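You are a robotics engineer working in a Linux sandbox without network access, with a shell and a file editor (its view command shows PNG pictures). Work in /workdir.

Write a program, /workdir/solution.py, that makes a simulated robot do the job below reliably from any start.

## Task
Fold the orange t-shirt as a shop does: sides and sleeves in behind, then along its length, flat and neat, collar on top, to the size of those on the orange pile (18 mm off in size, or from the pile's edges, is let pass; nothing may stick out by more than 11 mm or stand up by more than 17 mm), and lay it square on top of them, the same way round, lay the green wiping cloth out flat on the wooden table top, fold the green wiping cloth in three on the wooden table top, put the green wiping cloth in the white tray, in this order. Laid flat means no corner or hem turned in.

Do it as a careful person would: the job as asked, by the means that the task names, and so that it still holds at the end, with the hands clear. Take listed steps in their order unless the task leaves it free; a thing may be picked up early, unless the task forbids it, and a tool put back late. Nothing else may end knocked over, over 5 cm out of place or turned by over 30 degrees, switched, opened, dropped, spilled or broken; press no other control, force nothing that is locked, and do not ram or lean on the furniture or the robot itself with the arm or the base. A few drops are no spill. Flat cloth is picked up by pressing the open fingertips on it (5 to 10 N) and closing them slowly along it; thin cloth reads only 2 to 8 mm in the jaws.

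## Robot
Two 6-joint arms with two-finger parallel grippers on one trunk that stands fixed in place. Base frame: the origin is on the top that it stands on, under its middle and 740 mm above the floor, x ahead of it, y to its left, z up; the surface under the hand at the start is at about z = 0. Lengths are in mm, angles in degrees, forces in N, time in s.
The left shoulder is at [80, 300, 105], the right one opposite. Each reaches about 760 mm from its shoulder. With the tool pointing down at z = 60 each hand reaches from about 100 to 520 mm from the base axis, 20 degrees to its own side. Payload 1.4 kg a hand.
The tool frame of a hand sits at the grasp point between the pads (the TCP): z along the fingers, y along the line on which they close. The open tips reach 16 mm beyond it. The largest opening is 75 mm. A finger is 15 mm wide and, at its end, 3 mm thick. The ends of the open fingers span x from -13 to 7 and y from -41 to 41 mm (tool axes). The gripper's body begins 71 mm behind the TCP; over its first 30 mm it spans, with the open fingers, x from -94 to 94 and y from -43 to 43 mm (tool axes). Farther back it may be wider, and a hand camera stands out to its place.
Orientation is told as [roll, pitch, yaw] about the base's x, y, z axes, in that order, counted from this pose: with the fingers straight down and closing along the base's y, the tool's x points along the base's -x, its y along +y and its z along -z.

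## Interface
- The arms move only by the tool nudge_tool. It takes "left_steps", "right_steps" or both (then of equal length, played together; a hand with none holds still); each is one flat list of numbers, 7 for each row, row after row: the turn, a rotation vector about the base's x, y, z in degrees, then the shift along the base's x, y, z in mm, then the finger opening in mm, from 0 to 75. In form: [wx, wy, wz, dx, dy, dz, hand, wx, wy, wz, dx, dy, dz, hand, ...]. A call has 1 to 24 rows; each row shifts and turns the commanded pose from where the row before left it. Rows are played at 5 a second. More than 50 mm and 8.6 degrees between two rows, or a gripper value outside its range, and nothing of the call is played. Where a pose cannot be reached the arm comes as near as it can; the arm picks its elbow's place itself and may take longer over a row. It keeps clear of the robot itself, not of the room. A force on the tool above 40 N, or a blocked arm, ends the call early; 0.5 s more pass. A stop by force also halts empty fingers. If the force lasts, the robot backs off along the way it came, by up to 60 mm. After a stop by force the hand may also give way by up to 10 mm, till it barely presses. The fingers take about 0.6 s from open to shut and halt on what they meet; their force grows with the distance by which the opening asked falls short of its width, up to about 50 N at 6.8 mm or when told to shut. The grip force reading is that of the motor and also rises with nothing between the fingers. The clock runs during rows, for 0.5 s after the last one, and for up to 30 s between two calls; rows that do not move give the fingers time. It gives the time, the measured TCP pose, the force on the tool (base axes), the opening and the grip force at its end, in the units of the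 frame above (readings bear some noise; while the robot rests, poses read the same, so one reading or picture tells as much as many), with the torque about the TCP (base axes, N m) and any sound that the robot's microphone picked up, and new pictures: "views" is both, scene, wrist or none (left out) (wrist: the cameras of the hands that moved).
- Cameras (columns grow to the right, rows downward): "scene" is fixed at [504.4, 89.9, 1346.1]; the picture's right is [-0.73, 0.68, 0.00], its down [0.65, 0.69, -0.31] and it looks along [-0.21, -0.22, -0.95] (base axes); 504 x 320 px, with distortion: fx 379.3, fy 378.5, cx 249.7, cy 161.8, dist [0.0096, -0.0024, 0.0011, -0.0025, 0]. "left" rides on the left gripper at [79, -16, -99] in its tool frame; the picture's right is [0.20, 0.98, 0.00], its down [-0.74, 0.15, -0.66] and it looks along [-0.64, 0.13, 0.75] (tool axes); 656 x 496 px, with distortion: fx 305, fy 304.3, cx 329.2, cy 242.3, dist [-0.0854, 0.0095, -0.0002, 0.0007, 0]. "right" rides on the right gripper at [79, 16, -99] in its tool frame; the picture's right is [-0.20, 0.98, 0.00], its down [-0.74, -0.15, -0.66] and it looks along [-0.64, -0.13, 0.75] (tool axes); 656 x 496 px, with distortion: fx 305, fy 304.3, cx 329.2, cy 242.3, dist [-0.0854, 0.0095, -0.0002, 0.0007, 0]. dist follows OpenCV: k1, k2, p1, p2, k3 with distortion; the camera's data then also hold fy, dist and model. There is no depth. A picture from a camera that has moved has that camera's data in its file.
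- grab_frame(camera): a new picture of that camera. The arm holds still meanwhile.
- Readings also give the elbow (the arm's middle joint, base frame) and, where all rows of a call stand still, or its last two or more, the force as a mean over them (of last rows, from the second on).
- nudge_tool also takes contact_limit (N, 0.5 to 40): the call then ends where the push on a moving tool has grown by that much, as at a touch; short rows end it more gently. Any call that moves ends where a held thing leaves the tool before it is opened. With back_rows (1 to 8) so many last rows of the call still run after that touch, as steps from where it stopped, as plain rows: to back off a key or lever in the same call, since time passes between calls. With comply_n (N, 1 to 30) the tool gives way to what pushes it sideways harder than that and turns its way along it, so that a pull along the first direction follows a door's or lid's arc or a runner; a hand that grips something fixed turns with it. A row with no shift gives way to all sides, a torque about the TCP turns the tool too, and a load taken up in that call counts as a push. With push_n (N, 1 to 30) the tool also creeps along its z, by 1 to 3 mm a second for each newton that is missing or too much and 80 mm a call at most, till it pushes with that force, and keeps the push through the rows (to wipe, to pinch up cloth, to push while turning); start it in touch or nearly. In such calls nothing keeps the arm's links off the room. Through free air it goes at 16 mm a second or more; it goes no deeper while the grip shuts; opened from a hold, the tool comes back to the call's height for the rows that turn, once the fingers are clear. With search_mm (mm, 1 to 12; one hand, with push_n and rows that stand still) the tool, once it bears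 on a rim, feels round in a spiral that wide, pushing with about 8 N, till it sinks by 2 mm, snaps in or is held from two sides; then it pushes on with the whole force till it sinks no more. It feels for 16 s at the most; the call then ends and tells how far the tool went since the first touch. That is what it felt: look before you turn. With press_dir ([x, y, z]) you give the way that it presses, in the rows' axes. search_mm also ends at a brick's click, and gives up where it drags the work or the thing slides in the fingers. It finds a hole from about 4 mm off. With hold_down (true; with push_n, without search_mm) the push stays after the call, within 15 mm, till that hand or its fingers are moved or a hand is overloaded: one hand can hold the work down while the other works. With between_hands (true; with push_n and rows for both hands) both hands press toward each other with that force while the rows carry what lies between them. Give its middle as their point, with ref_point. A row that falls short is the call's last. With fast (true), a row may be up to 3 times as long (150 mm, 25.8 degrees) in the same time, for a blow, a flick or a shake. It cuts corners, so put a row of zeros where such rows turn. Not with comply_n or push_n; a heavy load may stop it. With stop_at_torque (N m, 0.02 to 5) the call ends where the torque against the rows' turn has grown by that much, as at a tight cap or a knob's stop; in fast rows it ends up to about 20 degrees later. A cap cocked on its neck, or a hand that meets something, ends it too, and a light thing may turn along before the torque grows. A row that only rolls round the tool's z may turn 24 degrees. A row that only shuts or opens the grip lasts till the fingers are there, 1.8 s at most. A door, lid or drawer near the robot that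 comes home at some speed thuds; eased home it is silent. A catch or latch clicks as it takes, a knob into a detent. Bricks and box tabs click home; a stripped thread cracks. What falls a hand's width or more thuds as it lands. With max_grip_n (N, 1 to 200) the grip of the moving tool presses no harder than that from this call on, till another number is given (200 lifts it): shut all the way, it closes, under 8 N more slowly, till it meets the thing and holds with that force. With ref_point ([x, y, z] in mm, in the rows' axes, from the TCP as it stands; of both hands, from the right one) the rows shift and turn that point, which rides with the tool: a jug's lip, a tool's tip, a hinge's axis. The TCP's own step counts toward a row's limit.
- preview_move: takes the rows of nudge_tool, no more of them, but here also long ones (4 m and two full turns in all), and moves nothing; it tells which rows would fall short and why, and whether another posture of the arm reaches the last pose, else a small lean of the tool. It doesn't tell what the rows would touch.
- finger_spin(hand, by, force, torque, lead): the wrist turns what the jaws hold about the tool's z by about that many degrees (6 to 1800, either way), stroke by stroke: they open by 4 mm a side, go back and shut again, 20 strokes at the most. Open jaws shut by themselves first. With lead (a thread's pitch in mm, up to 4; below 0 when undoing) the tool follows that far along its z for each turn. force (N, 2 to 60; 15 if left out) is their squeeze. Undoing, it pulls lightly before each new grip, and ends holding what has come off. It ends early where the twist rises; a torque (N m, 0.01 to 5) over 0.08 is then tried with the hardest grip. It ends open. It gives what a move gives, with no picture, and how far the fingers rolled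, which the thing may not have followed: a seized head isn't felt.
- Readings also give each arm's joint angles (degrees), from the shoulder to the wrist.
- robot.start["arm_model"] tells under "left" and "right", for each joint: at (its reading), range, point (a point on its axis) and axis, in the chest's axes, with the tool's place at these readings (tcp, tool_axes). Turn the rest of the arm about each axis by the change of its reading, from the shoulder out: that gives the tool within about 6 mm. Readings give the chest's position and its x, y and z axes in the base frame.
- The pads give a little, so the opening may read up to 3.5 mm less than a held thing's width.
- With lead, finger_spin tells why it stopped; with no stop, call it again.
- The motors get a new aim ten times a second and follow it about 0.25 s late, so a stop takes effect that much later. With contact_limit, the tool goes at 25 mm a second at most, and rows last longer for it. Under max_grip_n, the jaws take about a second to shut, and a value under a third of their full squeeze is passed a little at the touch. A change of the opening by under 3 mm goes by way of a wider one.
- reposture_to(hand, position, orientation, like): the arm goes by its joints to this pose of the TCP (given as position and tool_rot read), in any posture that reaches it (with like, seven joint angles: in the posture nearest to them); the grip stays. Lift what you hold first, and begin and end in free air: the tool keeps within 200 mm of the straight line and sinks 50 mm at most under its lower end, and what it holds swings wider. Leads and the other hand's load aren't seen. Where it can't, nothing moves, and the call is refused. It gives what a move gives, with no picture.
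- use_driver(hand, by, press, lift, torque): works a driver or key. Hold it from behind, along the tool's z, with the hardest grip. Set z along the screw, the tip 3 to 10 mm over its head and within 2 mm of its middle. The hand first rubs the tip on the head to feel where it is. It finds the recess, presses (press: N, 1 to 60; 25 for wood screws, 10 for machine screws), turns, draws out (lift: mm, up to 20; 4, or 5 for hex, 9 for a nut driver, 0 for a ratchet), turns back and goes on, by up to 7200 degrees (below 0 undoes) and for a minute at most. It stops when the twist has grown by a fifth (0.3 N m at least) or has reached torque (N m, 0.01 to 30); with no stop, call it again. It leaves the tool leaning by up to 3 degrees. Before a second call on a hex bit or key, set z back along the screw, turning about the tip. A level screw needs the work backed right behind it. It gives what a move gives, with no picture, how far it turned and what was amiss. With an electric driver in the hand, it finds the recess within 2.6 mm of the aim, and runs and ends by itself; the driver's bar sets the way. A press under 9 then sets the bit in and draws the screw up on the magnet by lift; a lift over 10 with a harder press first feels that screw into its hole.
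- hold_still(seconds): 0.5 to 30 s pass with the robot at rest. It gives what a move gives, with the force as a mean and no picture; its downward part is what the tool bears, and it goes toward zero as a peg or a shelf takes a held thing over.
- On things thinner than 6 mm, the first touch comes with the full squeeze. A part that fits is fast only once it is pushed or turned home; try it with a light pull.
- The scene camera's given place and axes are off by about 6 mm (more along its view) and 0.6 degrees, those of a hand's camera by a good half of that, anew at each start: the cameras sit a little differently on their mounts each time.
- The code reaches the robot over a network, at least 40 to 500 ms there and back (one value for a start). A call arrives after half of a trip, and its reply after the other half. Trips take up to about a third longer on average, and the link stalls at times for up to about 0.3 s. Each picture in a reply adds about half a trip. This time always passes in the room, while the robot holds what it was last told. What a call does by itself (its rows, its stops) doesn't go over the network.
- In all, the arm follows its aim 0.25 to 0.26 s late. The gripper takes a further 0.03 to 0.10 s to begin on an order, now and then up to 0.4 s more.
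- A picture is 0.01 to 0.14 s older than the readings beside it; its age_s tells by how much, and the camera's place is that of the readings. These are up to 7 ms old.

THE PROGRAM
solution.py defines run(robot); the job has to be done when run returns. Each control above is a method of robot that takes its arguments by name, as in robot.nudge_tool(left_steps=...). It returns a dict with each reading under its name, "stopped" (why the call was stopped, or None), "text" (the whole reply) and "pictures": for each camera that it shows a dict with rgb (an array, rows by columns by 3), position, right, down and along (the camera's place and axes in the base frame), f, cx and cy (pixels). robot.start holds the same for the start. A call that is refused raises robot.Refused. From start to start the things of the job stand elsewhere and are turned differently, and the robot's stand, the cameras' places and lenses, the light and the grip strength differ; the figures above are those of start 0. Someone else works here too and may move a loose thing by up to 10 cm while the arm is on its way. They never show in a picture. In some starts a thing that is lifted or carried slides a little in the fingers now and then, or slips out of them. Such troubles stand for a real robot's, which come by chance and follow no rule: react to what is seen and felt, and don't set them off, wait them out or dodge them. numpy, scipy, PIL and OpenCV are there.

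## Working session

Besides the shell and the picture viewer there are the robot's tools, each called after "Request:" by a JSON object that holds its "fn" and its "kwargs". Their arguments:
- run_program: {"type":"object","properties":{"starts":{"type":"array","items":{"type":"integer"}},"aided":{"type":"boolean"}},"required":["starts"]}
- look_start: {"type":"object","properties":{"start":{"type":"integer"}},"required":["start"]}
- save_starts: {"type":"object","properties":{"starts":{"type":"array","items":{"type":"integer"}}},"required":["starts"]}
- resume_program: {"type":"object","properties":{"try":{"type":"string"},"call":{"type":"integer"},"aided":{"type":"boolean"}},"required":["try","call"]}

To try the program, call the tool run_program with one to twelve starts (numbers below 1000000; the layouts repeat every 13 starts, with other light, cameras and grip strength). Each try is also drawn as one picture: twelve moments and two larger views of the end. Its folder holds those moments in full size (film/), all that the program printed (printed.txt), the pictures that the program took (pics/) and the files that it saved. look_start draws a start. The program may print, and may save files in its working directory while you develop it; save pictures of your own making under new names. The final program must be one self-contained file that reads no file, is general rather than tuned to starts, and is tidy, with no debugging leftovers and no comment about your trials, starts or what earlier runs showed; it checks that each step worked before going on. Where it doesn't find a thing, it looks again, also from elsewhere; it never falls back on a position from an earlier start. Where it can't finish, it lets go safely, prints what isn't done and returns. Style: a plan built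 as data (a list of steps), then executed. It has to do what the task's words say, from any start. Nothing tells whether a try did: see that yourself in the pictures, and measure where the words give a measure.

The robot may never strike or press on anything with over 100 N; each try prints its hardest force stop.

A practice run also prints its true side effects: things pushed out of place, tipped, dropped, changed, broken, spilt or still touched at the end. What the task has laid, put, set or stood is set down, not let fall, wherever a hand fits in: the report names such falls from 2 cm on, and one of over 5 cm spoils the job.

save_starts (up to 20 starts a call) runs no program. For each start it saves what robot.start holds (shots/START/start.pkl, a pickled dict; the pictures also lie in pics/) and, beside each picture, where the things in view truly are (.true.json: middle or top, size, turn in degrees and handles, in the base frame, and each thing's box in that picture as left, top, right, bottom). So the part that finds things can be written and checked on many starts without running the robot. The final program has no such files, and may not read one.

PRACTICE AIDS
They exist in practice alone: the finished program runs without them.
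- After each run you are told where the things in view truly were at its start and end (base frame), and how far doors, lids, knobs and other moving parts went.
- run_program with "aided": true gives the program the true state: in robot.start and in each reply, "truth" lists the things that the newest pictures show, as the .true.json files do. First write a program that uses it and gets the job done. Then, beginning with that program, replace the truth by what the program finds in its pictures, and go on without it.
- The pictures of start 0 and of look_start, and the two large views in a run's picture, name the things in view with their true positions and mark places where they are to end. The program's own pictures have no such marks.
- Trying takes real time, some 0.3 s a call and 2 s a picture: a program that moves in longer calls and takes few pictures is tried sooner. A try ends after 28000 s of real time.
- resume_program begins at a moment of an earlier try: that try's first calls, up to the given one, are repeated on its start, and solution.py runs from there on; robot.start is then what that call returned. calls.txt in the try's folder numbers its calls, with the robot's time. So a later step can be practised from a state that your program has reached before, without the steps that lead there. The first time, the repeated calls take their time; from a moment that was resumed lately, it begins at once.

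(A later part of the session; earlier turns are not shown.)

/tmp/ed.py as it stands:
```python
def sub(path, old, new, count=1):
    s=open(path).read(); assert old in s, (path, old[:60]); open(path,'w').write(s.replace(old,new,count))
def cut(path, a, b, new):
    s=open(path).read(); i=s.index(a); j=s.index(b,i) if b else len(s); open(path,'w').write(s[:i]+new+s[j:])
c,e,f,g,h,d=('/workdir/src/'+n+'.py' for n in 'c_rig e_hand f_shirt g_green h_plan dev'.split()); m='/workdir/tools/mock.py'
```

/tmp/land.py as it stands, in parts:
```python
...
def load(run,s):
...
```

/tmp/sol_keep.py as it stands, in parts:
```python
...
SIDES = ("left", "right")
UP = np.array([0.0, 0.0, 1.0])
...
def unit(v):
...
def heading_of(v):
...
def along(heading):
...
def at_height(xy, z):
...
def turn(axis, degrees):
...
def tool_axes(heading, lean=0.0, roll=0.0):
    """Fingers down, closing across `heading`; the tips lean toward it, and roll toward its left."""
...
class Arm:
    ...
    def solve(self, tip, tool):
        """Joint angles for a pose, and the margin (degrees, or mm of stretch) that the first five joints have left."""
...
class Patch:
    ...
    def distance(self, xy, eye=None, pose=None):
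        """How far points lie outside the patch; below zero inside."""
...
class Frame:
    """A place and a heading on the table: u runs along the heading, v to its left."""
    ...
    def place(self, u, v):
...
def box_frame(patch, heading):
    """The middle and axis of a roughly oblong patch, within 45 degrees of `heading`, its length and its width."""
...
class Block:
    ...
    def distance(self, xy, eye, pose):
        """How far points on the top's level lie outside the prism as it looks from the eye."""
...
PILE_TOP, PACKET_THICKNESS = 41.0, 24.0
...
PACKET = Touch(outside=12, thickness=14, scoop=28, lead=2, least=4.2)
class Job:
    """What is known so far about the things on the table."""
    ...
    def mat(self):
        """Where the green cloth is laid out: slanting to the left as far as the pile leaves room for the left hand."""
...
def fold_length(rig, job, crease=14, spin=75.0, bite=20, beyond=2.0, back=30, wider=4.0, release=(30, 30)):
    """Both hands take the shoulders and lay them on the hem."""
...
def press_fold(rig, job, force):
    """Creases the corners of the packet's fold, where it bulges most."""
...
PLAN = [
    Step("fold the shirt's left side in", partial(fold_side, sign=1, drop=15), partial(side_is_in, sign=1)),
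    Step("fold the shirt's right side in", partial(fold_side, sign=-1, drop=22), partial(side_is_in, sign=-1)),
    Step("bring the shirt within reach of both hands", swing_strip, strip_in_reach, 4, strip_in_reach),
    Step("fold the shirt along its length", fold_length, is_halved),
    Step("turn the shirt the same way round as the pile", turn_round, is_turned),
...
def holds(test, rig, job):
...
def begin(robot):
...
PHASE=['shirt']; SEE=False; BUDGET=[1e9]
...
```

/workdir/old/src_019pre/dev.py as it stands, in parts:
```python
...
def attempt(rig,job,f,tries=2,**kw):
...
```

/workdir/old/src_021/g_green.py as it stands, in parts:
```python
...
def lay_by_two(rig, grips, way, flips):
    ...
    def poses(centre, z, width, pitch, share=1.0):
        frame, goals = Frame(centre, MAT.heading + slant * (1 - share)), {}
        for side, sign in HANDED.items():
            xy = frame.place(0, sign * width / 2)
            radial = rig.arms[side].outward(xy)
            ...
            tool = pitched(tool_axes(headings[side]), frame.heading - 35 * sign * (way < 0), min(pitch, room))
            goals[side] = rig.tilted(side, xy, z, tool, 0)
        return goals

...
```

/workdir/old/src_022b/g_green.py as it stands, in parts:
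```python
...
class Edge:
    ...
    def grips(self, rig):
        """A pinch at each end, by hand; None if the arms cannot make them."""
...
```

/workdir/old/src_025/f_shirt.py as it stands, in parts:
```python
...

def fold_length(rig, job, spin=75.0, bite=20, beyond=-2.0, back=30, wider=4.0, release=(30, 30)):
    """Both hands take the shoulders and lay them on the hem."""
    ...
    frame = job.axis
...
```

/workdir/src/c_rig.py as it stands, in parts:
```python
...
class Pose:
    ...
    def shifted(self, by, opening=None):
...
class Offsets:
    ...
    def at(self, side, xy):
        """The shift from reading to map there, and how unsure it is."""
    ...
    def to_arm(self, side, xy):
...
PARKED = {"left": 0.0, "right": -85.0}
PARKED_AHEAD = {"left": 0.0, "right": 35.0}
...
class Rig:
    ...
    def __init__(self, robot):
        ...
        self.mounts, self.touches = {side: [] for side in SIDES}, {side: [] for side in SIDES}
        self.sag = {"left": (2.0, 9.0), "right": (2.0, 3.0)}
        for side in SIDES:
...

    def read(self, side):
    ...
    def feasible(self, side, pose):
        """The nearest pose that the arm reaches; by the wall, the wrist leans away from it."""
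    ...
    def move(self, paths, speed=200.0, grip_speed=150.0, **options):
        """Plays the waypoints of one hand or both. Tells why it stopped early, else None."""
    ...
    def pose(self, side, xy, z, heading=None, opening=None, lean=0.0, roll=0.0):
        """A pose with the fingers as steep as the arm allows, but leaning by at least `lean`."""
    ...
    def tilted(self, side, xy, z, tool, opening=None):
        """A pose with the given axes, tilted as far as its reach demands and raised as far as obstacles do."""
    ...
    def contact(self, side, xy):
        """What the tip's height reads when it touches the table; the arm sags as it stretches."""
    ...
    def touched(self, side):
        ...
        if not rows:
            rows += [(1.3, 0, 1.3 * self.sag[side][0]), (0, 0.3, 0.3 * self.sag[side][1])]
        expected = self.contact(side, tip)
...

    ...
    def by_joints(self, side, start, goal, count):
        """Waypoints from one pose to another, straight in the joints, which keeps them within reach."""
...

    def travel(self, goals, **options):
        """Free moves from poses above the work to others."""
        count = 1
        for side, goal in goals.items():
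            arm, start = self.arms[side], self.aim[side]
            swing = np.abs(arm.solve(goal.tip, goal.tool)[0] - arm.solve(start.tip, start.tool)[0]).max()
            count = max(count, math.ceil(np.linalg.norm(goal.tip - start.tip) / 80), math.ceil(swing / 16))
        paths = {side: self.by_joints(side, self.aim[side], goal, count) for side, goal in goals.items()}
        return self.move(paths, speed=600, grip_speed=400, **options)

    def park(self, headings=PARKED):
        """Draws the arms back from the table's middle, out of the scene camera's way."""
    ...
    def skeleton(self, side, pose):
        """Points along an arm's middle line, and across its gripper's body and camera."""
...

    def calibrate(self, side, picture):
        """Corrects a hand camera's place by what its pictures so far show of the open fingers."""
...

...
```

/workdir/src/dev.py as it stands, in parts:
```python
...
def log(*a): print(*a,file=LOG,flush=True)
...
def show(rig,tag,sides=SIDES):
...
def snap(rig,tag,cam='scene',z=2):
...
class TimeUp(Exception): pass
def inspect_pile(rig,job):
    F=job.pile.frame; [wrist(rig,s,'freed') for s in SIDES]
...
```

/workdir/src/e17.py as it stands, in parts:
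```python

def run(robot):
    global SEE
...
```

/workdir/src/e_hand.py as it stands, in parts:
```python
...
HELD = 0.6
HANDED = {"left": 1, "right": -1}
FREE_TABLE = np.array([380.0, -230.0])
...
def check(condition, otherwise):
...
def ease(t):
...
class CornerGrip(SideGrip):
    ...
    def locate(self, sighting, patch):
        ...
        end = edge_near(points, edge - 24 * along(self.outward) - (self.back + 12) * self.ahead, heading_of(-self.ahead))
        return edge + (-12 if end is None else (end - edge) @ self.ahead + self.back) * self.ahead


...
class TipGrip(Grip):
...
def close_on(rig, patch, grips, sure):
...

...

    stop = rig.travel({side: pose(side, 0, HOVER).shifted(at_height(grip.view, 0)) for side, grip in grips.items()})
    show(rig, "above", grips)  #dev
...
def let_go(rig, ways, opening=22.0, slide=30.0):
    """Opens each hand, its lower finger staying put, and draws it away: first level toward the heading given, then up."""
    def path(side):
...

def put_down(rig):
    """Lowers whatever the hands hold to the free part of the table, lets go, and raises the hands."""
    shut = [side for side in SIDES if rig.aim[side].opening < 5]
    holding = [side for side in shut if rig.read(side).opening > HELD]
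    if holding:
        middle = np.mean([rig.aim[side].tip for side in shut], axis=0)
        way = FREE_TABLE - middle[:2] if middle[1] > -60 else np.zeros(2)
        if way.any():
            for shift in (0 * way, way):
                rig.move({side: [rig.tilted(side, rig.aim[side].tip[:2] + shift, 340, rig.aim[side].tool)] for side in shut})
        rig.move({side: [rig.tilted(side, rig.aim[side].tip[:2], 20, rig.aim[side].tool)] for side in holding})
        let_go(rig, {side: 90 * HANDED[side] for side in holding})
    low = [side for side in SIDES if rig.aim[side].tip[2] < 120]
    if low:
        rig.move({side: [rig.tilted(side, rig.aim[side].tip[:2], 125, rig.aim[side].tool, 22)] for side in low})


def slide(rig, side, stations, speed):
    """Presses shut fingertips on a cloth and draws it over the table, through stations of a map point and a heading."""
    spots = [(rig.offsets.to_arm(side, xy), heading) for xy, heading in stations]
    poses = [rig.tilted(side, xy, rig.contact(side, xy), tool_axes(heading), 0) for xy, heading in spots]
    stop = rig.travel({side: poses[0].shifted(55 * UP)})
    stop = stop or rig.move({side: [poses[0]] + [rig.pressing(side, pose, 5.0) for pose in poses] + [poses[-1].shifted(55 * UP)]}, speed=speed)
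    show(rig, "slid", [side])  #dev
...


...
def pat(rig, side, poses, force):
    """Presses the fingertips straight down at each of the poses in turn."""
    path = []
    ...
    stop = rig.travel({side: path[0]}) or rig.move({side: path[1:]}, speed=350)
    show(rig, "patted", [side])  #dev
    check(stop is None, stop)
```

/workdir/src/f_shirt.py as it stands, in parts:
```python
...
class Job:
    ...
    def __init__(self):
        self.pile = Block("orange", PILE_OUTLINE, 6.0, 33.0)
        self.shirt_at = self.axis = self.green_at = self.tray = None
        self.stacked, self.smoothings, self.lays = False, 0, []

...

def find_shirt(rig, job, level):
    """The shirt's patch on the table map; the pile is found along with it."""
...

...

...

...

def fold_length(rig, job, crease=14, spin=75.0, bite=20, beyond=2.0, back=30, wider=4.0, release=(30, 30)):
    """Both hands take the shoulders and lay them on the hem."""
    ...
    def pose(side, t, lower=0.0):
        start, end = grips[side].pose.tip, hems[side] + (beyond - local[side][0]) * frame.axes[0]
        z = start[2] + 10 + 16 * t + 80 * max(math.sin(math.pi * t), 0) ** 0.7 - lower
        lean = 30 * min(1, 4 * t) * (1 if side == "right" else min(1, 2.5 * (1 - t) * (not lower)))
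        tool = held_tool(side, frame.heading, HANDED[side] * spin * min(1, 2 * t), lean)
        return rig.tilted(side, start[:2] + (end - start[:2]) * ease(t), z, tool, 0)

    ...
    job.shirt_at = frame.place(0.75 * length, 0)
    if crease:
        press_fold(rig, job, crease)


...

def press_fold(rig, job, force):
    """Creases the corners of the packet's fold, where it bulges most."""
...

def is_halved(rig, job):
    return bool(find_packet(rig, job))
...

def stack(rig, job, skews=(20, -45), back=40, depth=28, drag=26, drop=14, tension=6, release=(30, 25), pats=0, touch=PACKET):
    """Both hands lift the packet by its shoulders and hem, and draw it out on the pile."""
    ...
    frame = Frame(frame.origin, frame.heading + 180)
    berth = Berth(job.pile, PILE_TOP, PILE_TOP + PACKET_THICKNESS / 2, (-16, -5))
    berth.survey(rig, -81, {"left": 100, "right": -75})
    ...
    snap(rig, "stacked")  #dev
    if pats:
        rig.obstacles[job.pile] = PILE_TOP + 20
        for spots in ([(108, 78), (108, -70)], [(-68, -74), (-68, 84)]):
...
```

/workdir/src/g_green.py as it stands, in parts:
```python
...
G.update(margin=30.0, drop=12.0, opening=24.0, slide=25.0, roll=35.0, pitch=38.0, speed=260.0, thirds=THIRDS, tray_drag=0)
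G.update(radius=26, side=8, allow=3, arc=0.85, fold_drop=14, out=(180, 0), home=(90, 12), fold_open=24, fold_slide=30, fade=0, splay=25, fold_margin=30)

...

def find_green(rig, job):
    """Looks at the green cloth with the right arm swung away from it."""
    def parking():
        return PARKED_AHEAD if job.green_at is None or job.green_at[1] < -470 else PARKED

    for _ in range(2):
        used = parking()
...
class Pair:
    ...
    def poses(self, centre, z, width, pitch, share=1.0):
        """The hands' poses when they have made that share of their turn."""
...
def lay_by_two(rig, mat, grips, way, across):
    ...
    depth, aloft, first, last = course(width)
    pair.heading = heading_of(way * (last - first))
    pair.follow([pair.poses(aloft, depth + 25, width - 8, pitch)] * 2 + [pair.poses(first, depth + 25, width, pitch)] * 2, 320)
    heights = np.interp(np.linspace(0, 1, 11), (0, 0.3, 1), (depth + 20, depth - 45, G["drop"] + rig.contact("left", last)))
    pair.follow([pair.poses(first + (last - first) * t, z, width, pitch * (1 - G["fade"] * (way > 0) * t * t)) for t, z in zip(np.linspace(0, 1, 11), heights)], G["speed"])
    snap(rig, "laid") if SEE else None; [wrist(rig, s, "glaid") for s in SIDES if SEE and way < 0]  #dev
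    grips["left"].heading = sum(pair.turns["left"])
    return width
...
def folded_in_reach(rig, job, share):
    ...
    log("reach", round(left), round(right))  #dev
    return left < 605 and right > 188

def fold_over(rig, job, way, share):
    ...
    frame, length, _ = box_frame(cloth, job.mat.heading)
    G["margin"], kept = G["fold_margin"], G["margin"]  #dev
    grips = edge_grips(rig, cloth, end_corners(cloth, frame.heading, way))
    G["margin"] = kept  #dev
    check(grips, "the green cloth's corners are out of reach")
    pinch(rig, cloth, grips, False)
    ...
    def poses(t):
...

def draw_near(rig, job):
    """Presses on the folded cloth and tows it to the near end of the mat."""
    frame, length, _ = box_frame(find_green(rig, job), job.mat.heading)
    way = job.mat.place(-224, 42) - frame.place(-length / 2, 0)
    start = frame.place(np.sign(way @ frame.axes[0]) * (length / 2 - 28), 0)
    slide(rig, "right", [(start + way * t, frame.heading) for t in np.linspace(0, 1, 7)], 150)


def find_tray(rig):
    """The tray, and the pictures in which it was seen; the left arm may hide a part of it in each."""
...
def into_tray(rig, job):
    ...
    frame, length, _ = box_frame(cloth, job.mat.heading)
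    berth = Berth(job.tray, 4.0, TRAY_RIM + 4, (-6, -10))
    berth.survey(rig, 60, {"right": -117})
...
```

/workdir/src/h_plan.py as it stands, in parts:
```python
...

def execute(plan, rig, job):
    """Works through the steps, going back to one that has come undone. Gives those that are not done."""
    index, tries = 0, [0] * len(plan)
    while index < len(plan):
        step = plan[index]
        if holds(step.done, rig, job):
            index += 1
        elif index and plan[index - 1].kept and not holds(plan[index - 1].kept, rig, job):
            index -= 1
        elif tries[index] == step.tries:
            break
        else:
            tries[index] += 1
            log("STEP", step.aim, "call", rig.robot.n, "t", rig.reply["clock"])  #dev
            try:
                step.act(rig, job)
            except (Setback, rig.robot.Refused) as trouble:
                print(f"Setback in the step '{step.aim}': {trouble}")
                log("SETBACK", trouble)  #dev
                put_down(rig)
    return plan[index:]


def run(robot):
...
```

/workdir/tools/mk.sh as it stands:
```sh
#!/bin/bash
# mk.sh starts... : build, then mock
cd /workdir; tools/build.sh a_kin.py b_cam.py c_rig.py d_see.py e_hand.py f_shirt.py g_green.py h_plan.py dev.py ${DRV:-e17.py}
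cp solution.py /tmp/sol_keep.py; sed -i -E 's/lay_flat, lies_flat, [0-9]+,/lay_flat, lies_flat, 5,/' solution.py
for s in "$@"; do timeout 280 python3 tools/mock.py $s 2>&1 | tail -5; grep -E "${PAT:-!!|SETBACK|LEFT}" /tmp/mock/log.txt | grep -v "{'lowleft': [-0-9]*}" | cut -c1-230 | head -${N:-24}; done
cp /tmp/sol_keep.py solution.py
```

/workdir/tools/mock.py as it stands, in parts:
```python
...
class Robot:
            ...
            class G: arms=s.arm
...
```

```bash
cd /workdir; mkdir -p old/src_030; cp src/*.py old/src_030/; cat > /tmp/p1.py <<'EOF'
exec(open('/tmp/ed.py').read())
# --- rig
sub(c,'''self.sag = {"left": (2.0, 9.0), "right": (2.0, 3.0)}''','''self.sag = {"left": (2.0, 10.0), "right": (2.0, 2.0)}''')
sub(c,'''            rows += [(1.3, 0, 1.3 * self.sag[side][0]), (0, 0.3, 0.3 * self.sag[side][1])]''','''            rows += [(1.3, 0, 1.3 * self.sag[side][0]), (0, 0.35, 0.35 * self.sag[side][1])]''')
sub(c,'''    def travel(self, goals, **options):
        """Free moves from poses above the work to others."""
        count = 1
        for side, goal in goals.items():
            arm, start = self.arms[side], self.aim[side]
            swing = np.abs(arm.solve(goal.tip, goal.tool)[0] - arm.solve(start.tip, start.tool)[0]).max()
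            count = max(count, math.ceil(np.linalg.norm(goal.tip - start.tip) / 80), math.ceil(swing / 16))
        paths = {side: self.by_joints(side, self.aim[side], goal, count) for side, goal in goals.items()}
        return self.move(paths, speed=600, grip_speed=400, **options)
''','''    def travel(self, goals, descent=0.0):
        """Free moves from poses above the work to others; they end with a slow `descent`."""
        count, highs = 1, {side: self.feasible(side, goal.shifted(descent * UP)) if descent else goal for side, goal in goals.items()}
        for side, high in highs.items():
            arm, start = self.arms[side], self.aim[side]
            swing = np.abs(arm.solve(high.tip, high.tool)[0] - arm.solve(start.tip, start.tool)[0]).max()
            count = max(count, math.ceil(np.linalg.norm(high.tip - start.tip) / 80), math.ceil(swing / 16))
        paths = {side: self.by_joints(side, self.aim[side], high, count) for side, high in highs.items()}
        if descent:
            paths = {side: path + self.by_joints(side, path[-1], goals[side], 2) for side, path in paths.items()}
        return self.move(paths, speed=600, grip_speed=400)
''')
sub(c,'''    def calibrate(self, side, picture):''','''    def can_take(self, poses):
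        """Whether both hands reach these poses, with room between the arms."""
        reached = all(np.linalg.norm(self.feasible(side, pose).tip - pose.tip) < 2 for side, pose in poses.items())
        return reached and spatial.distance.cdist(*(self.skeleton(side, pose) for side, pose in poses.items())).min() > 135

    def calibrate(self, side, picture):''')
# --- handling
sub(e,'''shifted(at_height(grip.view, 0)) for side, grip in grips.items()})''','''shifted(at_height(grip.view, 0)) for side, grip in grips.items()}, 36)''')
sub(e,'''(-12 if end is None else''','''(-3 if end is None else''')
cut(e,'def put_down(rig):','def slide(','''def put_down(rig):
    """Lowers whatever the hands hold to the free part of the table, lets go, and raises the hands."""
    def bring(sides, shift, z):
        return rig.move({side: [rig.tilted(side, rig.aim[side].tip[:2] + shift, z, rig.aim[side].tool)] for side in sides})

    shut = [side for side in SIDES if rig.aim[side].opening < 5]
    holding = [side for side in shut if rig.read(side).opening > HELD]
    if holding:
        middle = np.mean([rig.aim[side].tip for side in shut], axis=0)
        if middle[1] > -60 or middle[2] > 150:
            bring(shut, 0, 340)
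            bring(shut, FREE_TABLE - middle[:2], 340)
        for _ in range(3):
            if bring(shut, 0, 20) is None:
                break
            bring(shut, FREE_TABLE - np.mean([rig.aim[side].tip[:2] for side in shut], axis=0), 120)
        let_go(rig, {side: 90 * HANDED[side] for side in holding})
    low = [side for side in SIDES if rig.aim[side].tip[2] < 120]
    if low:
        rig.move({side: [rig.tilted(side, rig.aim[side].tip[:2], 125, rig.aim[side].tool, 22)] for side in low})


''')
# --- shirt
cut(f,'''        self.shirt_at = self.axis''','''def find_shirt''','''        self.shirt_at = self.axis = self.green_at = self.mat = self.tray = None
        self.stacked, self.smoothings, self.lays = False, 0, []


''')
sub(f,'def fold_length(rig, job, crease=14, spin=75.0','def fold_length(rig, job, spin=75.0')
sub(f,'''        z = start[2] + 10 + 16 * t + 80 * max(math.sin(math.pi * t), 0) ** 0.7 - lower
''','''        xy = start[:2] + (end - start[:2]) * ease(t)
        z = rig.contact(side, xy) + 10 + (15 if side == "right" else 7) * t + 80 * max(math.sin(math.pi * t), 0) ** 0.7 - lower
''')
sub(f,'''rig.tilted(side, start[:2] + (end - start[:2]) * ease(t), z, tool, 0)''','''rig.tilted(side, xy, z, tool, 0)''')
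sub(f,'''    if crease:
        press_fold(rig, job, crease)
''','')
cut(f,'def press_fold(','def is_halved','')
sub(f,'PACKET_THICKNESS / 2, (-16, -5))','PACKET_THICKNESS / 2, (-13, -4))')
sub(f,'pats=0, touch=PACKET','pats=8, touch=PACKET')
cut(f,'''    if pats:
''','''    inspect_pile''','''    flatten_pile(rig, job, berth, pats)
''')
sub(f,'def stack(rig, job','''def flatten_pile(rig, job, berth, force):
    """The left hand pats down the corners of the shirt on the pile, or the nearest spots that it reaches."""
    def spot(u, v):
        while np.linalg.norm(berth.pose(rig, "left", u, v, 8, tool_axes(0)).tip[:2] - rig.arms["left"].base[:2]) > 618 and u > 0:
            u -= 4
        return berth.pose(rig, "left", u, v, 8, tool_axes(0)).shifted(0, 20)

    rig.obstacles[job.pile] = PILE_TOP + 20
    for corners in ([(105, 77), (105, -71)], [(-71, -75), (-71, 83)]):
        if pat(rig, "left", [spot(u, v) for u, v in corners], force):
            rig.move({"left": [rig.aim["left"].shifted(60 * UP)]})
        snap(rig, "patted")  #dev
    rig.obstacles[job.pile] = PILE_TOP + 40


def stack(rig, job''')
sub(e,'''    """Presses the fingertips straight down at each of the poses in turn."""''','''    """Presses the fingertips straight down at each of the poses in turn. Tells why it stopped early, else None."""''')
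sub(e,'''    show(rig, "patted", [side])  #dev
    check(stop is None, stop)''','''    show(rig, "patted", [side])  #dev
    return stop''')
# --- green
sub(g,'''G.update(radius=26, side=8, allow=3, arc=0.85, fold_drop=14, out=(180, 0), home=(90, 12), fold_open=24, fold_slide=30, fade=0, splay=25, fold_margin=30)''',
 '''G.update(radius=26, side=8, allow=5, arc=0.85, fold_drop=15, out=(180, 0), home=(90, 12), fold_open=22, fold_slide=45, splay=10)''')
sub(g,'''pitch * (1 - G["fade"] * (way > 0) * t * t))''','pitch)')
sub(g,'''    G["margin"], kept = G["fold_margin"], G["margin"]  #dev
''','')
sub(g,'''    G["margin"] = kept  #dev
''','')
sub(g,'''def find_green(rig, job):
    """Looks at the green cloth with the right arm swung away from it."""
    def parking():
        return PARKED_AHEAD if job.green_at is None or job.green_at[1] < -470 else PARKED

''','''def choose_mat(rig, pile):
    """Where the green cloth is laid out: in reach of both hands, slanting to the left as far as the pile leaves room for the left one."""
    heading = np.interp(rig.offsets.to_arm("left", pile.pose)[1], (90, 160), (3, 12))
    middle = [285, -278] + 165 * along(heading)
    return Frame(middle + np.mean([rig.offsets.at(side, middle)[0] for side in SIDES], axis=0), heading)


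def find_green(rig, job):
    """Looks at the green cloth with the right arm swung away from it."""
    def parking():
        return PARKED_AHEAD if job.green_at is None or job.green_at[1] < -470 else PARKED

    job.mat = job.mat or choose_mat(rig, job.pile)
''')
sub(g,'''    pair.heading = heading_of(way * (last - first))
''','''    pair.heading = heading_of(way * (last - first))
    for _ in range(5):
        if not rig.can_take(pair.poses(first, depth + 25, width, pitch)):
            first = first + 10 * unit(last - first)
            log("station moved")  #dev
''')
sub(g,'return left < 605 and right > 188','return left < 610 and right > 186')
cut(g,'def draw_near(','def find_tray','''def draw_near(rig, job):
    """Presses on the folded cloth and tows it to the near end of the mat, along a line through its middle so that it does not turn."""
    frame, length, width = box_frame(find_green(rig, job), job.mat.heading)
    way = job.mat.place(length / 2 - 224, 42) - frame.origin
    start = frame.origin + way / (np.abs(frame.axes @ way) / [length / 2 - 28, width / 2 - 30]).max()
    slide(rig, "right", [(start + way * t, frame.heading) for t in np.linspace(0, 1, 7)], 150)


''')
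sub(g,'TRAY_RIM + 4, (-6, -10))','TRAY_RIM + 4, (-6, -2))')
# --- plan
cut(h,'def execute(','def run(','''def execute(plan, rig, job):
    """Works through the steps and gives those that are not done.

    It goes back to a step that has come undone, and to the first one that can be done anew when a later one has used up its tries.
    """
    index, tries = 0, [0] * len(plan)
    while index < len(plan):
        if holds(plan[index].done, rig, job):
            index += 1
        elif index and plan[index - 1].kept and not holds(plan[index - 1].kept, rig, job):
            index -= 1
        else:
            if tries[index] == plan[index].tries:
                while index and plan[index - 1].kept:
                    tries[index], index = 0, index - 1
            if tries[index] == plan[index].tries:
                break
            tries[index] += 1
            attempt(plan[index], rig, job)
    return plan[index:]


''')
sub(h,'def execute(','''def attempt(step, rig, job):
    log("STEP", step.aim, "call", rig.robot.n, "t", rig.reply["clock"])  #dev
    try:
        step.act(rig, job)
    except (Setback, rig.robot.Refused) as trouble:
        print(f"Setback in the step '{step.aim}': {trouble}")
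        log("SETBACK", trouble)  #dev
        put_down(rig)


def execute(''')
EOF
python3 /tmp/p1.py; grep -n "travel(" src/[c-h]*.py src/dev.py | grep -vE "travel\(\{?[^)]*\)\}?\)" | cut -c1-160 | head; cat src/e17.py; cat tools/mock.py | head -80; grep -h "beyond the tray" runs/026_start*/log.txt | cut -c1-120
```

```text
src/c_rig.py:199:    def travel(self, goals, descent=0.0):
src/c_rig.py:216:            self.travel(goals)
src/dev.py:63:    rig.travel({'left':rig.pose('left',F.place(-60,0),230,None,75,lean=30)}); c=wrist(rig,'left','piletop')
src/dev.py:64:    rig.travel({'left':rig.pose('left',F.place(-170,60),100,None,75,lean=30)})
src/dev.py:65:    rig.travel({'left':Pose(at_height(F.place(-130,30),120),tool_axes(-10,55),75)}); wrist(rig,'left','pilenear')
src/dev.py:66:    rig.travel({'right':rig.pose('right',F.place(-40,-200),120,60,75)})
src/dev.py:67:    rig.travel({'right':rig.tilted('right',F.place(-20,-170),30,tool_axes(70,30),75)}); wrist(rig,'right','pileside')
src/dev.py:68:    rig.travel({'right':rig.pose('right',F.place(-60,-250),120,40,75)})
src/dev.py:70:    rig.park({'right':-40}); rig.travel({'left':rig.pose('left',job.tray.frame.place(30,0),170,-10,75,lean=20)}); wrist(rig,'left','tray')
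src/dev.py:77:    rig.travel({s:rig.pose(s,(560,-250),380,None,0)}); rig.travel({s:rig.pose(s,(800,-290),230,None,0)}); rig.move({s:[rig.aim[s].shifted(UP,60)]}


def run(robot):
    global SEE
    if robot.start['clock']>0:
        robot.start['pictures']={c:robot.grab_frame(camera=c)['pictures'][c] for c in ('scene','left','right')}
    rig=begin(robot); n=which(robot); job=Job(); BUDGET[0]=1150
    plan=PLAN[6:]
    if robot.start['clock']>0:
        job.pile.pose=np.array({7:(574,187,4),9:(502,145,9),1:(523,164,10)}[n],float); rig.obstacles[job.pile]=PILE_TOP+40; job.green_at=job.mat.origin; PHASE[0]='green'
        #RESUME
        log('ROUND',0,G); log('LEFT',[s.aim for s in execute(plan[1:5],rig,job)]); rig.park(); rig.look('scene')
        rig.travel({'right':rig.pose('right',(300,-230),130,10,75,lean=20)}); wrist(rig,'right','fend')
        return
    W=[{}]
    find_shirt(rig,job,3); dump(rig); rig.obstacles[job.pile]=PILE_TOP+40
    greens(rig,job,plan,[W[n%len(W)]])
"""kinematic mock: python3 tools/mock.py START ; cloth states are scripted by step name"""
import sys,os,pickle,json,numpy as np,cv2,time
os.makedirs('/tmp/mock',exist_ok=True); os.chdir('/tmp/mock'); os.system('rm -f /tmp/mock/*')
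S={}; exec(open('/workdir/solution.py').read(),S); globals().update({k:v for k,v in S.items() if not k.startswith('__')})
n=int(sys.argv[1]); start=pickle.load(open(f'/workdir/shots/{n}/start.pkl','rb')); TT=json.load(open(f'/workdir/shots/{n}/pics/000_scene.true.json'))['things']
T={t['name']:t for t in sorted(TT,key=lambda t:t.get('centre',[0,0,0])[2])}
HALF=np.array([(3,0),(0,30),(-11,60),(1,82),(11,113),(37,170),(88,257),(106,278),(203,222),(197,184),(484,182)],float)
mir=lambda h:np.vstack([h,h[::-1]*[1,-1]]); put=lambda F,p:F.origin+np.array(p,float)@F.axes
neck=np.array(T['orange t-shirt']['neck'][:2]); F0=Frame(neck,0)
STRIP=np.array([(3,0),(-11,60),(8,100),(484,102)],float); box=lambda a,b:[(-a/2,-b/2),(-a/2,b/2),(a/2,b/2),(a/2,-b/2)]
P=T['folded orange t-shirt']; PF=Frame(P['centre'][:2],P['yaw']-90); W=T['white tray']; WF=Frame(W['centre'][:2],W['yaw'])
gc=np.array(T['green wiping cloth']['centre'][:2])
class World:
    shirt=put(F0,mir(HALF)); green=gc+np.array([(-125,10),(-40,70),(50,60),(85,-35),(20,-105),(-35,-65)]); F=F0; gz=3; sz=3; k=0
w=World()
def render(cam):
    c=Camera(cam); im=np.zeros(c.rgb.shape,np.uint8); im[:]=(170,140,100)
    def poly(p,z,col,z0=None):
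        p=np.vstack([np.linspace(a,b,12) for a,b in zip(p,np.roll(p,-1,0))])
        q=c.project(np.column_stack([p,np.full(len(p),z)]))
        if z0 is not None: q=np.vstack([q,c.project(np.column_stack([p,np.full(len(p),z0)]))])
        q=q[q[:,0]>-5000]
        if len(q)>2:
            q=(q*16).astype(np.int32); cv2.fillPoly(im,[cv2.convexHull(q) if z0 is not None else q],col,shift=4)
    poly(put(WF,box(310,180)),25,(190,188,182),0); poly(put(PF,mir(np.array(PILE_OUTLINE,float))),33,(180,90,35),6)
    if w.shirt is not None: poly(w.shirt,w.sz,(200,112,58))
    poly(w.green,w.gz,(50,110,75)); return dict(cam,rgb=cv2.GaussianBlur(im,(0,0),.7))
class Robot:
    class Refused(Exception): pass
    def __init__(s):
        s.start=start; s.r={k:v for k,v in start.items() if k!='pictures'}; s.r['stopped']=None; s.r['text']=''
        s.arm={d:Arm(d,start) for d in SIDES}; s.tcp={d:np.array(start[d+'_position']) for d in SIDES}; s.w={d:75 for d in SIDES}
        s.R={d:Rotation.from_euler('xyz',start[d+'_tool_rot'],degrees=True).as_matrix()@FINGERS_DOWN for d in SIDES}; s.worst={}
    def slack(s):
        v=s.tcp['left']+s.R['left']@TIP-s.tcp['right']-s.R['right']@TIP; L=where('lay_by_two'); lim=190 if not L else 390 if not L['across'] else 330 if L['pair'].width>290 else 190
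        return unit(v)*max(np.linalg.norm(v)-lim,0) if where('lay_by_two') and max(s.w.values())<1 and s.tcp['right'][2]>150 else 0
    def out(s):
        for d in SIDES:
            tcp=s.tcp[d].copy(); tcp[2]+=max(0,2-(tcp+s.R[d]@TIP)[2])
            s.r[d+'_position']=tcp+(s.slack() if d=='right' else 0); s.r[d+'_tool_rot']=Rotation.from_matrix(s.R[d]@FINGERS_DOWN).as_euler('xyz',degrees=True); s.r[d+'_grip_width']=max(s.w[d],4.5)
        return dict(s.r)
    def nudge_tool(s,left_steps=None,right_steps=None,fast=False,**kw):
        st={d:np.reshape(v,(-1,7)) for d,v in (('left',left_steps),('right',right_steps)) if v}; N=len(next(iter(st.values()))); assert N<=24; msg={}
        was=getattr(s,'pin',False)
        for k in range(N):
            for d,t in st.items():
                r=t[k]; f=3 if fast else 1; assert np.linalg.norm(r[:3])<=8.6*f and np.linalg.norm(r[3:6])<=50*f,(d,k,r)
                s.tcp[d]=s.tcp[d]+r[3:6]; s.R[d]=Rotation.from_rotvec(r[:3],degrees=True).as_matrix()@s.R[d]; s.w[d]=r[6]
                p=Pose(s.tcp[d]+s.R[d]@TIP,s.R[d]); q,m=s.arm[d].solve(p.tip,p.tool)
                if m<.5 or abs(q[5])>118: msg['limit'+d]=(q.round(),round(m))
                if clearance(p)<12: msg['low'+d]=round(clearance(p))
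                pts=p.tcp+HULL@p.tool.T; ins=(np.abs(PF.local(pts[:,:2]))<[125,110]).all(1)
                if p.tip[2]<120 and where('follow') and d=='left' and k==N-1 and p.tip[2]>34: msg['raised']=p.tip.round().tolist()
                if ins.any() and pts[ins,2].min()<(72 if w.shirt is None else 45): msg['pile'+d]=(round(pts[ins,2].min()),p.tip.round().tolist(),PF.local(pts[ins,:2])[np.argmin(pts[ins,2])].round().tolist())
            if pts[:,1].max()>440: msg['wall']=round(pts[:,1].max())
            class G: arms=s.arm
            g=spatial.distance.cdist(*[Rig.skeleton(G,d,Pose(s.tcp[d]+s.R[d]@TIP,s.R[d])) for d in SIDES]).min()
            if g<118 and g<msg.get('gap',999): msg['gap']=round(g); msg['at']=[(s.tcp[d]+s.R[d]@TIP).round().tolist() for d in SIDES]+[s.R['left'][:,2].round(2).tolist()]
        if msg: S['log']('   !!',msg)
        s.r['clock']+=N*.2+.7
        script(s)
        return s.out()
    def reposture_to(s,**kw): return s.out()
    def grab_frame(s,camera):
        cam=dict(start['pictures'][camera]); r=s.out()
        if camera in SIDES:
            g=1 if camera=='right' else -1; R=s.R[camera]
            cam['position']=r[camera+'_position']+R@[79,16*g,-99]; cam['right']=R@[-0.2028*g,0.9792,0]; cam['down']=R@[-0.7390,-0.1531*g,-0.6561]; cam['along']=R@[-0.6425,-0.1331*g,0.7547]
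        r['pictures']={camera:render(cam)}; return r
def where(name):
    f=sys._getframe()
    while f:
        if f.f_code.co_name==name: return f.f_locals
        f=f.f_back
def script(r):
    MAT=where('execute')['job'].mat if where('execute') and where('execute')['job'].pile.pose is not None else None
    L=where('fold_side')
    if L and where('carry'): w.shirt=put(F0,np.vstack([STRIP,(HALF if L['sign']>0 else STRIP)[::-1]*[1,-1]]))
    L=where('swing_strip')
    if L: G=L['goal']; w.F=Frame(G.place(11,0),G.heading); w.shirt=put(w.F,mir(STRIP)); w.sz=9
beyond the tray -4 [248.  269.6 -15. ] [0.88, 0.87]
beyond the tray -5 [248.5 217.1   0.8] [0.96, 0.74]
beyond the tray -8 [265.2 235.2  13.4] [0.98, 0.61]
beyond the tray -21 [282.7 225.9   0.3] [0.97, 0.74]
beyond the tray -23 [241.2 215.1  -1.1] [0.83, 0.73]
beyond the tray 408 [241.  215.   -1.1] [0.87, 0.87]
beyond the tray -4 [243.  213.1  -0.1] [1.01, 0.91]
beyond the tray -11 [293.8 225.4   0.5] [0.91, 0.65]
beyond the tray 6 [282.7 215.4   0.4] [0.97, 0.76]
beyond the tray -5 [282.  239.9  -0.6] [0.9, 0.76]
```

```bash
cd /workdir; cat > /tmp/an/tray.py <<'EOF'
import pickle,sys,numpy as np,re
run=sys.argv[1]
for s in sys.argv[2:]:
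    L=pickle.load(open(f'/workdir/runs/{run}_start{s}/log.pkl','rb')); last=None; out=[]
    for e in L:
        T={t['name']:t for t in e.get('truth',[])}
        if e['name']=='grab_frame' and 'green wiping cloth' in T and 'white tray' in T:
            g,w=T['green wiping cloth'],T['white tray']
            if g['centre'][1]>80 and g['top_z']<90:
                a=np.radians(w['yaw']-90); R=np.array([[np.cos(a),np.sin(a)],[-np.sin(a),np.cos(a)]])
                if R[0,0]<0: R=-R
                loc=R@(np.array(g['centre'][:2])-w['centre'][:2]); c=(np.array(g['corners'])[:,:2]-w['centre'][:2])@R.T
                key=(tuple(loc.round()),)
                if key!=last: out.append(f"call {e['n']} centre {loc.round()} u {c[:,0].min():.0f}..{c[:,0].max():.0f} v {c[:,1].min():.0f}..{c[:,1].max():.0f} top {g['top_z']} tray {w['centre'][:2]}")
                last=key
    print(s,*out[-2:],sep='\n   ')
EOF
python3 /tmp/an/tray.py 026 0 2 14 16 17 18 32 33 21 22 23 24
```

```text
0
   call 277 centre [ 18. -22.] u -36..81 v -152..100 top 43.0 tray [265.0, 266.0]
   call 281 centre [ 20. -23.] u -44..86 v -151..104 top 47.0 tray [265.0, 266.0]
2
14
   call 293 centre [ -9. -14.] u -56..52 v -138..117 top 50.0 tray [258.0, 216.0]
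16
17
   call 420 centre [ -6. -10.] u -65..73 v -132..127 top 43.0 tray [267.0, 240.0]
   call 424 centre [ -5. -10.] u -86..77 v -128..127 top 32.0 tray [267.0, 240.0]
18
   call 269 centre [7. 1.] u -45..65 v -126..132 top 46.0 tray [290.0, 226.0]
   call 273 centre [6. 2.] u -59..66 v -125..132 top 28.0 tray [290.0, 226.0]
32
33
   call 237 centre [  7. -15.] u -68..64 v -147..108 top 37.0 tray [290.0, 226.0]
   call 241 centre [  9. -15.] u -66..67 v -150..106 top 35.0 tray [290.0, 226.0]
21
22
   call 456 centre [ 13. -25.] u -42..50 v -149..100 top 57.0 tray [240.0, 226.0]
   call 460 centre [ 11. -26.] u -74..61 v -152..104 top 37.0 tray [240.0, 226.0]
23
   call 281 centre [ 5. 10.] u -67..74 v -109..145 top 37.0 tray [290.0, 226.0]
   call 285 centre [ 6. 11.] u -72..81 v -108..146 top 34.0 tray [290.0, 226.0]
24
   call 265 centre [-27.  -6.] u -86..25 v -134..123 top 40.0 tray [290.0, 226.0]
   call 269 centre [-25.  -6.] u -86..30 v -135..127 top 36.0 tray [290.0, 226.0]
```

```bash
cd /workdir; cat > src/e18.py <<'EOF'


def run(robot):
    rig=begin(robot); job=Job(); BUDGET[0]=2850
    left=execute(PLAN[:6],rig,job); log('LEFT',[s.aim for s in left],'wall',round(time.time()-rig.robot.t0)); put_down(rig)
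    if left and not job.stacked: return
    PHASE[0]='green'; log('ROUND',0)
    try:
        left=execute(PLAN[6:],rig,job); log('LEFT',[s.aim for s in left],'wall',round(time.time()-rig.robot.t0)); put_down(rig); rig.park()
    except TimeUp: log('TIMEUP')
EOF
sed -i "s/MAT=where('execute')\['job'\].mat if where('execute') and where('execute')\['job'\].pile.pose is not None else None/MAT=where('execute')['job'].mat if where('execute') else None/" tools/mock.py; sed -n 80,120p tools/mock.py; time DRV=e18.py PAT='!!|SETBACK|LEFT|station' tools/mk.sh 2 21
```

```text
    if L: G=L['goal']; w.F=Frame(G.place(11,0),G.heading); w.shirt=put(w.F,mir(STRIP)); w.sz=9
    if where('fold_length') and where('let_go'): w.shirt=put(Frame(w.F.place(365,0),w.F.heading),box(244,212)); w.sz=13
    if where('turn_round') and where('slide'): w.shirt=put(Frame((452,min(-180,P['centre'][1]-315)),11),box(244,212))
    if where('stack') and where('let_go'): w.shirt=put(PF,box(244,212)); w.sz=54
    if where('dump'): w.shirt=None
    if where('trail') and where('carry') and r.tcp['right'][2]<50:
        w.green=np.array([(275,-595),(230,-380),(310,-250 if w.k==0 else -175),(350,-370)]); w.k+=1
    L=where('lay_by_two')
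    if L and r.tcp['right'][2]<60 and where('follow') and 'heights' in L:
        w.green=put(MAT,np.array([(-136,30),(70,165),(80,-60),(70,-285),(-136,-150),(-95,-60)])@Frame((0,0),13).axes+[76,0]) if not L['across'] else put(Frame(MAT.place(42,-45),MAT.heading+13),box(240,378)) if L['width']>280 else put(Frame(MAT.place(40,0),MAT.heading),box(340,245)) if L['way']>0 else put(Frame(MAT.place(-8,10),MAT.heading),box(376,246))
        if L['way']>0 and not where('open_up'):
            w.b=getattr(w,'b',0)+1
            if w.b==1: w.green=put(Frame(MAT.place(40,0),MAT.heading),[(-170,-60),(-170,122),(185,122),(185,-122),(-100,-122)])
    L=where('fold_over')
    if L and where('let_go'): w.gl=L['length']*(1-L['share']); w.green=put(Frame(L['frame'].place(L['way']*L['length']*L['share']/2,0),MAT.heading),box(w.gl,245))
    L=where('draw_near')
    if L: w.green=put(Frame(L['frame'].origin+L['way']*.95,MAT.heading-2),box(w.gl,245))
    if where('into_tray') and where('let_go'): w.green=put(WF,box(245,128))
r=Robot(); t=time.process_time(); S['run'](r); print('clock',r.r['clock'],'cpu',time.process_time()-t)
built
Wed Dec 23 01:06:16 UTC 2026
clock 325.30000000000007 cpu 18.029078454
LEFT [] wall 8
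station moved
LEFT [] wall 17
clock 324.70000000000005 cpu 18.226958149999998
LEFT [] wall 9
station moved
LEFT [] wall 17
real	0m35.451s
user	0m34.728s
sys	0m3.096s
```

```bash
cd /workdir; cat /tmp/an/pile.py; python3 /tmp/an/pile.py 026 0 2 14 16 17 18 32 33 21 22 23 24 2>&1 | cut -c1-240; ls runs/026_start14 | head -80 | tr '\n' ' '
```

```text
import sys; sys.path.insert(0,'/tmp')
from land import *
import ast
exec(open('/workdir/src/f_shirt.py').read())
run=sys.argv[1]; tiles=[]
for s in map(int,sys.argv[2:]):
    rig,d,L,P,get=load(run,s); T=open(d+'/log.txt').read().split('ROUND')[0]
    tr=[(int(l.split()[1]),ast.literal_eval(l[l.index('{'):])) for l in T.splitlines() if l.startswith('TRUTH')]
    p0=get(tr[0][0])[0]; p1=get(tr[-1][0])[0]
    true=max([t for e in L[:4] for t in e.get('truth',[]) if t['name'].startswith('folded')],key=lambda t:t['centre'][2])
    pile=Block('orange',PILE_OUTLINE,6.0,33.0); pile.pose=np.array([*true['centre'][:2],wrap(true['yaw']-90,180)])
    for _ in range(2): align(pile,[Sighting(p0,'orange')])
    F=pile.frame; u,v=np.meshgrid(np.arange(165,-165,-1.),np.arange(150,-150,-1.),indexing='ij')
    xy=F.origin+np.stack([u,v],-1).reshape(-1,2)@F.axes; px=p1.project(np.column_stack([xy,np.full(len(xy),60.)])).reshape(*u.shape,2).astype(np.float32)
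    im=cv2.remap(p1.rgb,px[...,0],px[...,1],cv2.INTER_CUBIC); im=(255*(im/255.)**.8).astype(np.uint8)
    Q=lambda uv:np.round(np.array([150,165])-np.array(uv)[...,::-1]).astype(np.int32)
    cv2.polylines(im,[Q(pile.shape)],True,(0,0,255),1)
    TF=Frame(true['centre'][:2],wrap(true['yaw']-90,180)); t=tr[-1][1]
    for c in t['own_corners'][:2]+[t['neck'],t['centre']]: cv2.circle(im,tuple(int(a) for a in Q(TF.local(c[:2]))),2,(0,255,0),-1)
    cv2.putText(im,f"{s} z{t['top_z']:.0f} eye{F.local(p1.position[:2]).round().astype(int).tolist()}",(3,12),0,.42,(0,0,255),1)
    print(s,'centre',TF.local(t['centre'][:2]).round(),'neck',TF.local(t['neck'][:2]).round(),'hem',[TF.local(c[:2]).round() for c in t['own_corners'][:2]],true.get('size'))
    tiles.append(im)
while len(tiles)%6: tiles.append(tiles[0]*0)
Image.fromarray(np.vstack([np.hstack(tiles[k:k+6]) for k in range(0,len(tiles),6)])).save('/workdir/v/a.png')
0 centre [12. -4.] neck [-97. -11.] hem [array([-102.,  -83.]), array([-110.,   63.])] [215.0, 244.0, 21.0]
2 centre [ 18. -33.] neck [-69. -36.] hem [array([-104.,  -73.]), array([-111.,   68.])] [215.0, 244.0, 21.0]
14 centre [ 4. -3.] neck [-114.  -13.] hem [array([-108.,  -77.]), array([-116.,   76.])] [215.0, 244.0, 21.0]
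16 centre [-2. -5.] neck [-120.   -3.] hem [array([-117.,  -75.]), array([-113.,   86.])] [215.0, 244.0, 21.0]
17 centre [0. 6.] neck [-116.   -6.] hem [array([-108.,  -72.]), array([-116.,   91.])] [215.0, 244.0, 21.0]
18 centre [-0.  2.] neck [-122.   -1.] hem [array([-106.,  -82.]), array([-116.,   87.])] [215.0, 244.0, 21.0]
32 centre [ 38. -54.] neck [-95.  -8.] hem [array([  63., -234.]), array([ -59., -160.])] [215.0, 244.0, 21.0]
33 centre [ 8. -7.] neck [-108.   -6.] hem [array([-109.,  -83.]), array([-102.,   58.])] [215.0, 244.0, 21.0]
21 centre [13.  1.] neck [-105.  -16.] hem [array([-91., -66.]), array([-111.,   71.])] [215.0, 244.0, 21.0]
22 centre [18. -4.] neck [-97. -12.] hem [array([-96., -86.]), array([-99.,  74.])] [215.0, 244.0, 21.0]
23 centre [ 9. -7.] neck [-105.  -10.] hem [array([-107.,  -78.]), array([-112.,   67.])] [215.0, 244.0, 21.0]
24 centre [-7.  2.] neck [-125.   -0.] hem [array([-117.,  -75.]), array([-119.,   75.])] [215.0, 244.0, 21.0]
calls.txt film film.png log.pkl log.txt pics printed.txt solution.py top_002_s.png top_010_s.png top_012_s.png top_017_s.png top_025_s.png top_027_s.png top_032_s.png top_036_s.png top_054_s.png top_059_s.png top_064_s.png top_085_s.png top_089_s.png top_092_s.png top_095_s.png top_098_s.png top_111_s.png top_113_s.png top_124_s.png top_139_s.png top_156_s.png top_172_s.png top_188_s.png top_205_s.png top_221_s.png top_237_s.png top_253_s.png top_257_s.png top_272_s.png top_274_s.png top_276_s.png top_289_s.png top_293_s.png top_299_s.png top_301_s.png top_313_s.png top_324_s.png top_336_s.png top_360_s.png top_380_s.png top_400_s.png top_405_s.png w_051_landed.png w_052_landed.png w_099_freed.png w_100_freed.png w_102_piletop.png w_105_pilenear.png w_108_pileside.png w_247_flaid.png w_248_flaid.png w_250_ffreed.png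 w_251_ffreed.png w_266_flaid.png w_267_flaid.png w_269_ffreed.png w_270_ffreed.png w_297_tray.png 
```

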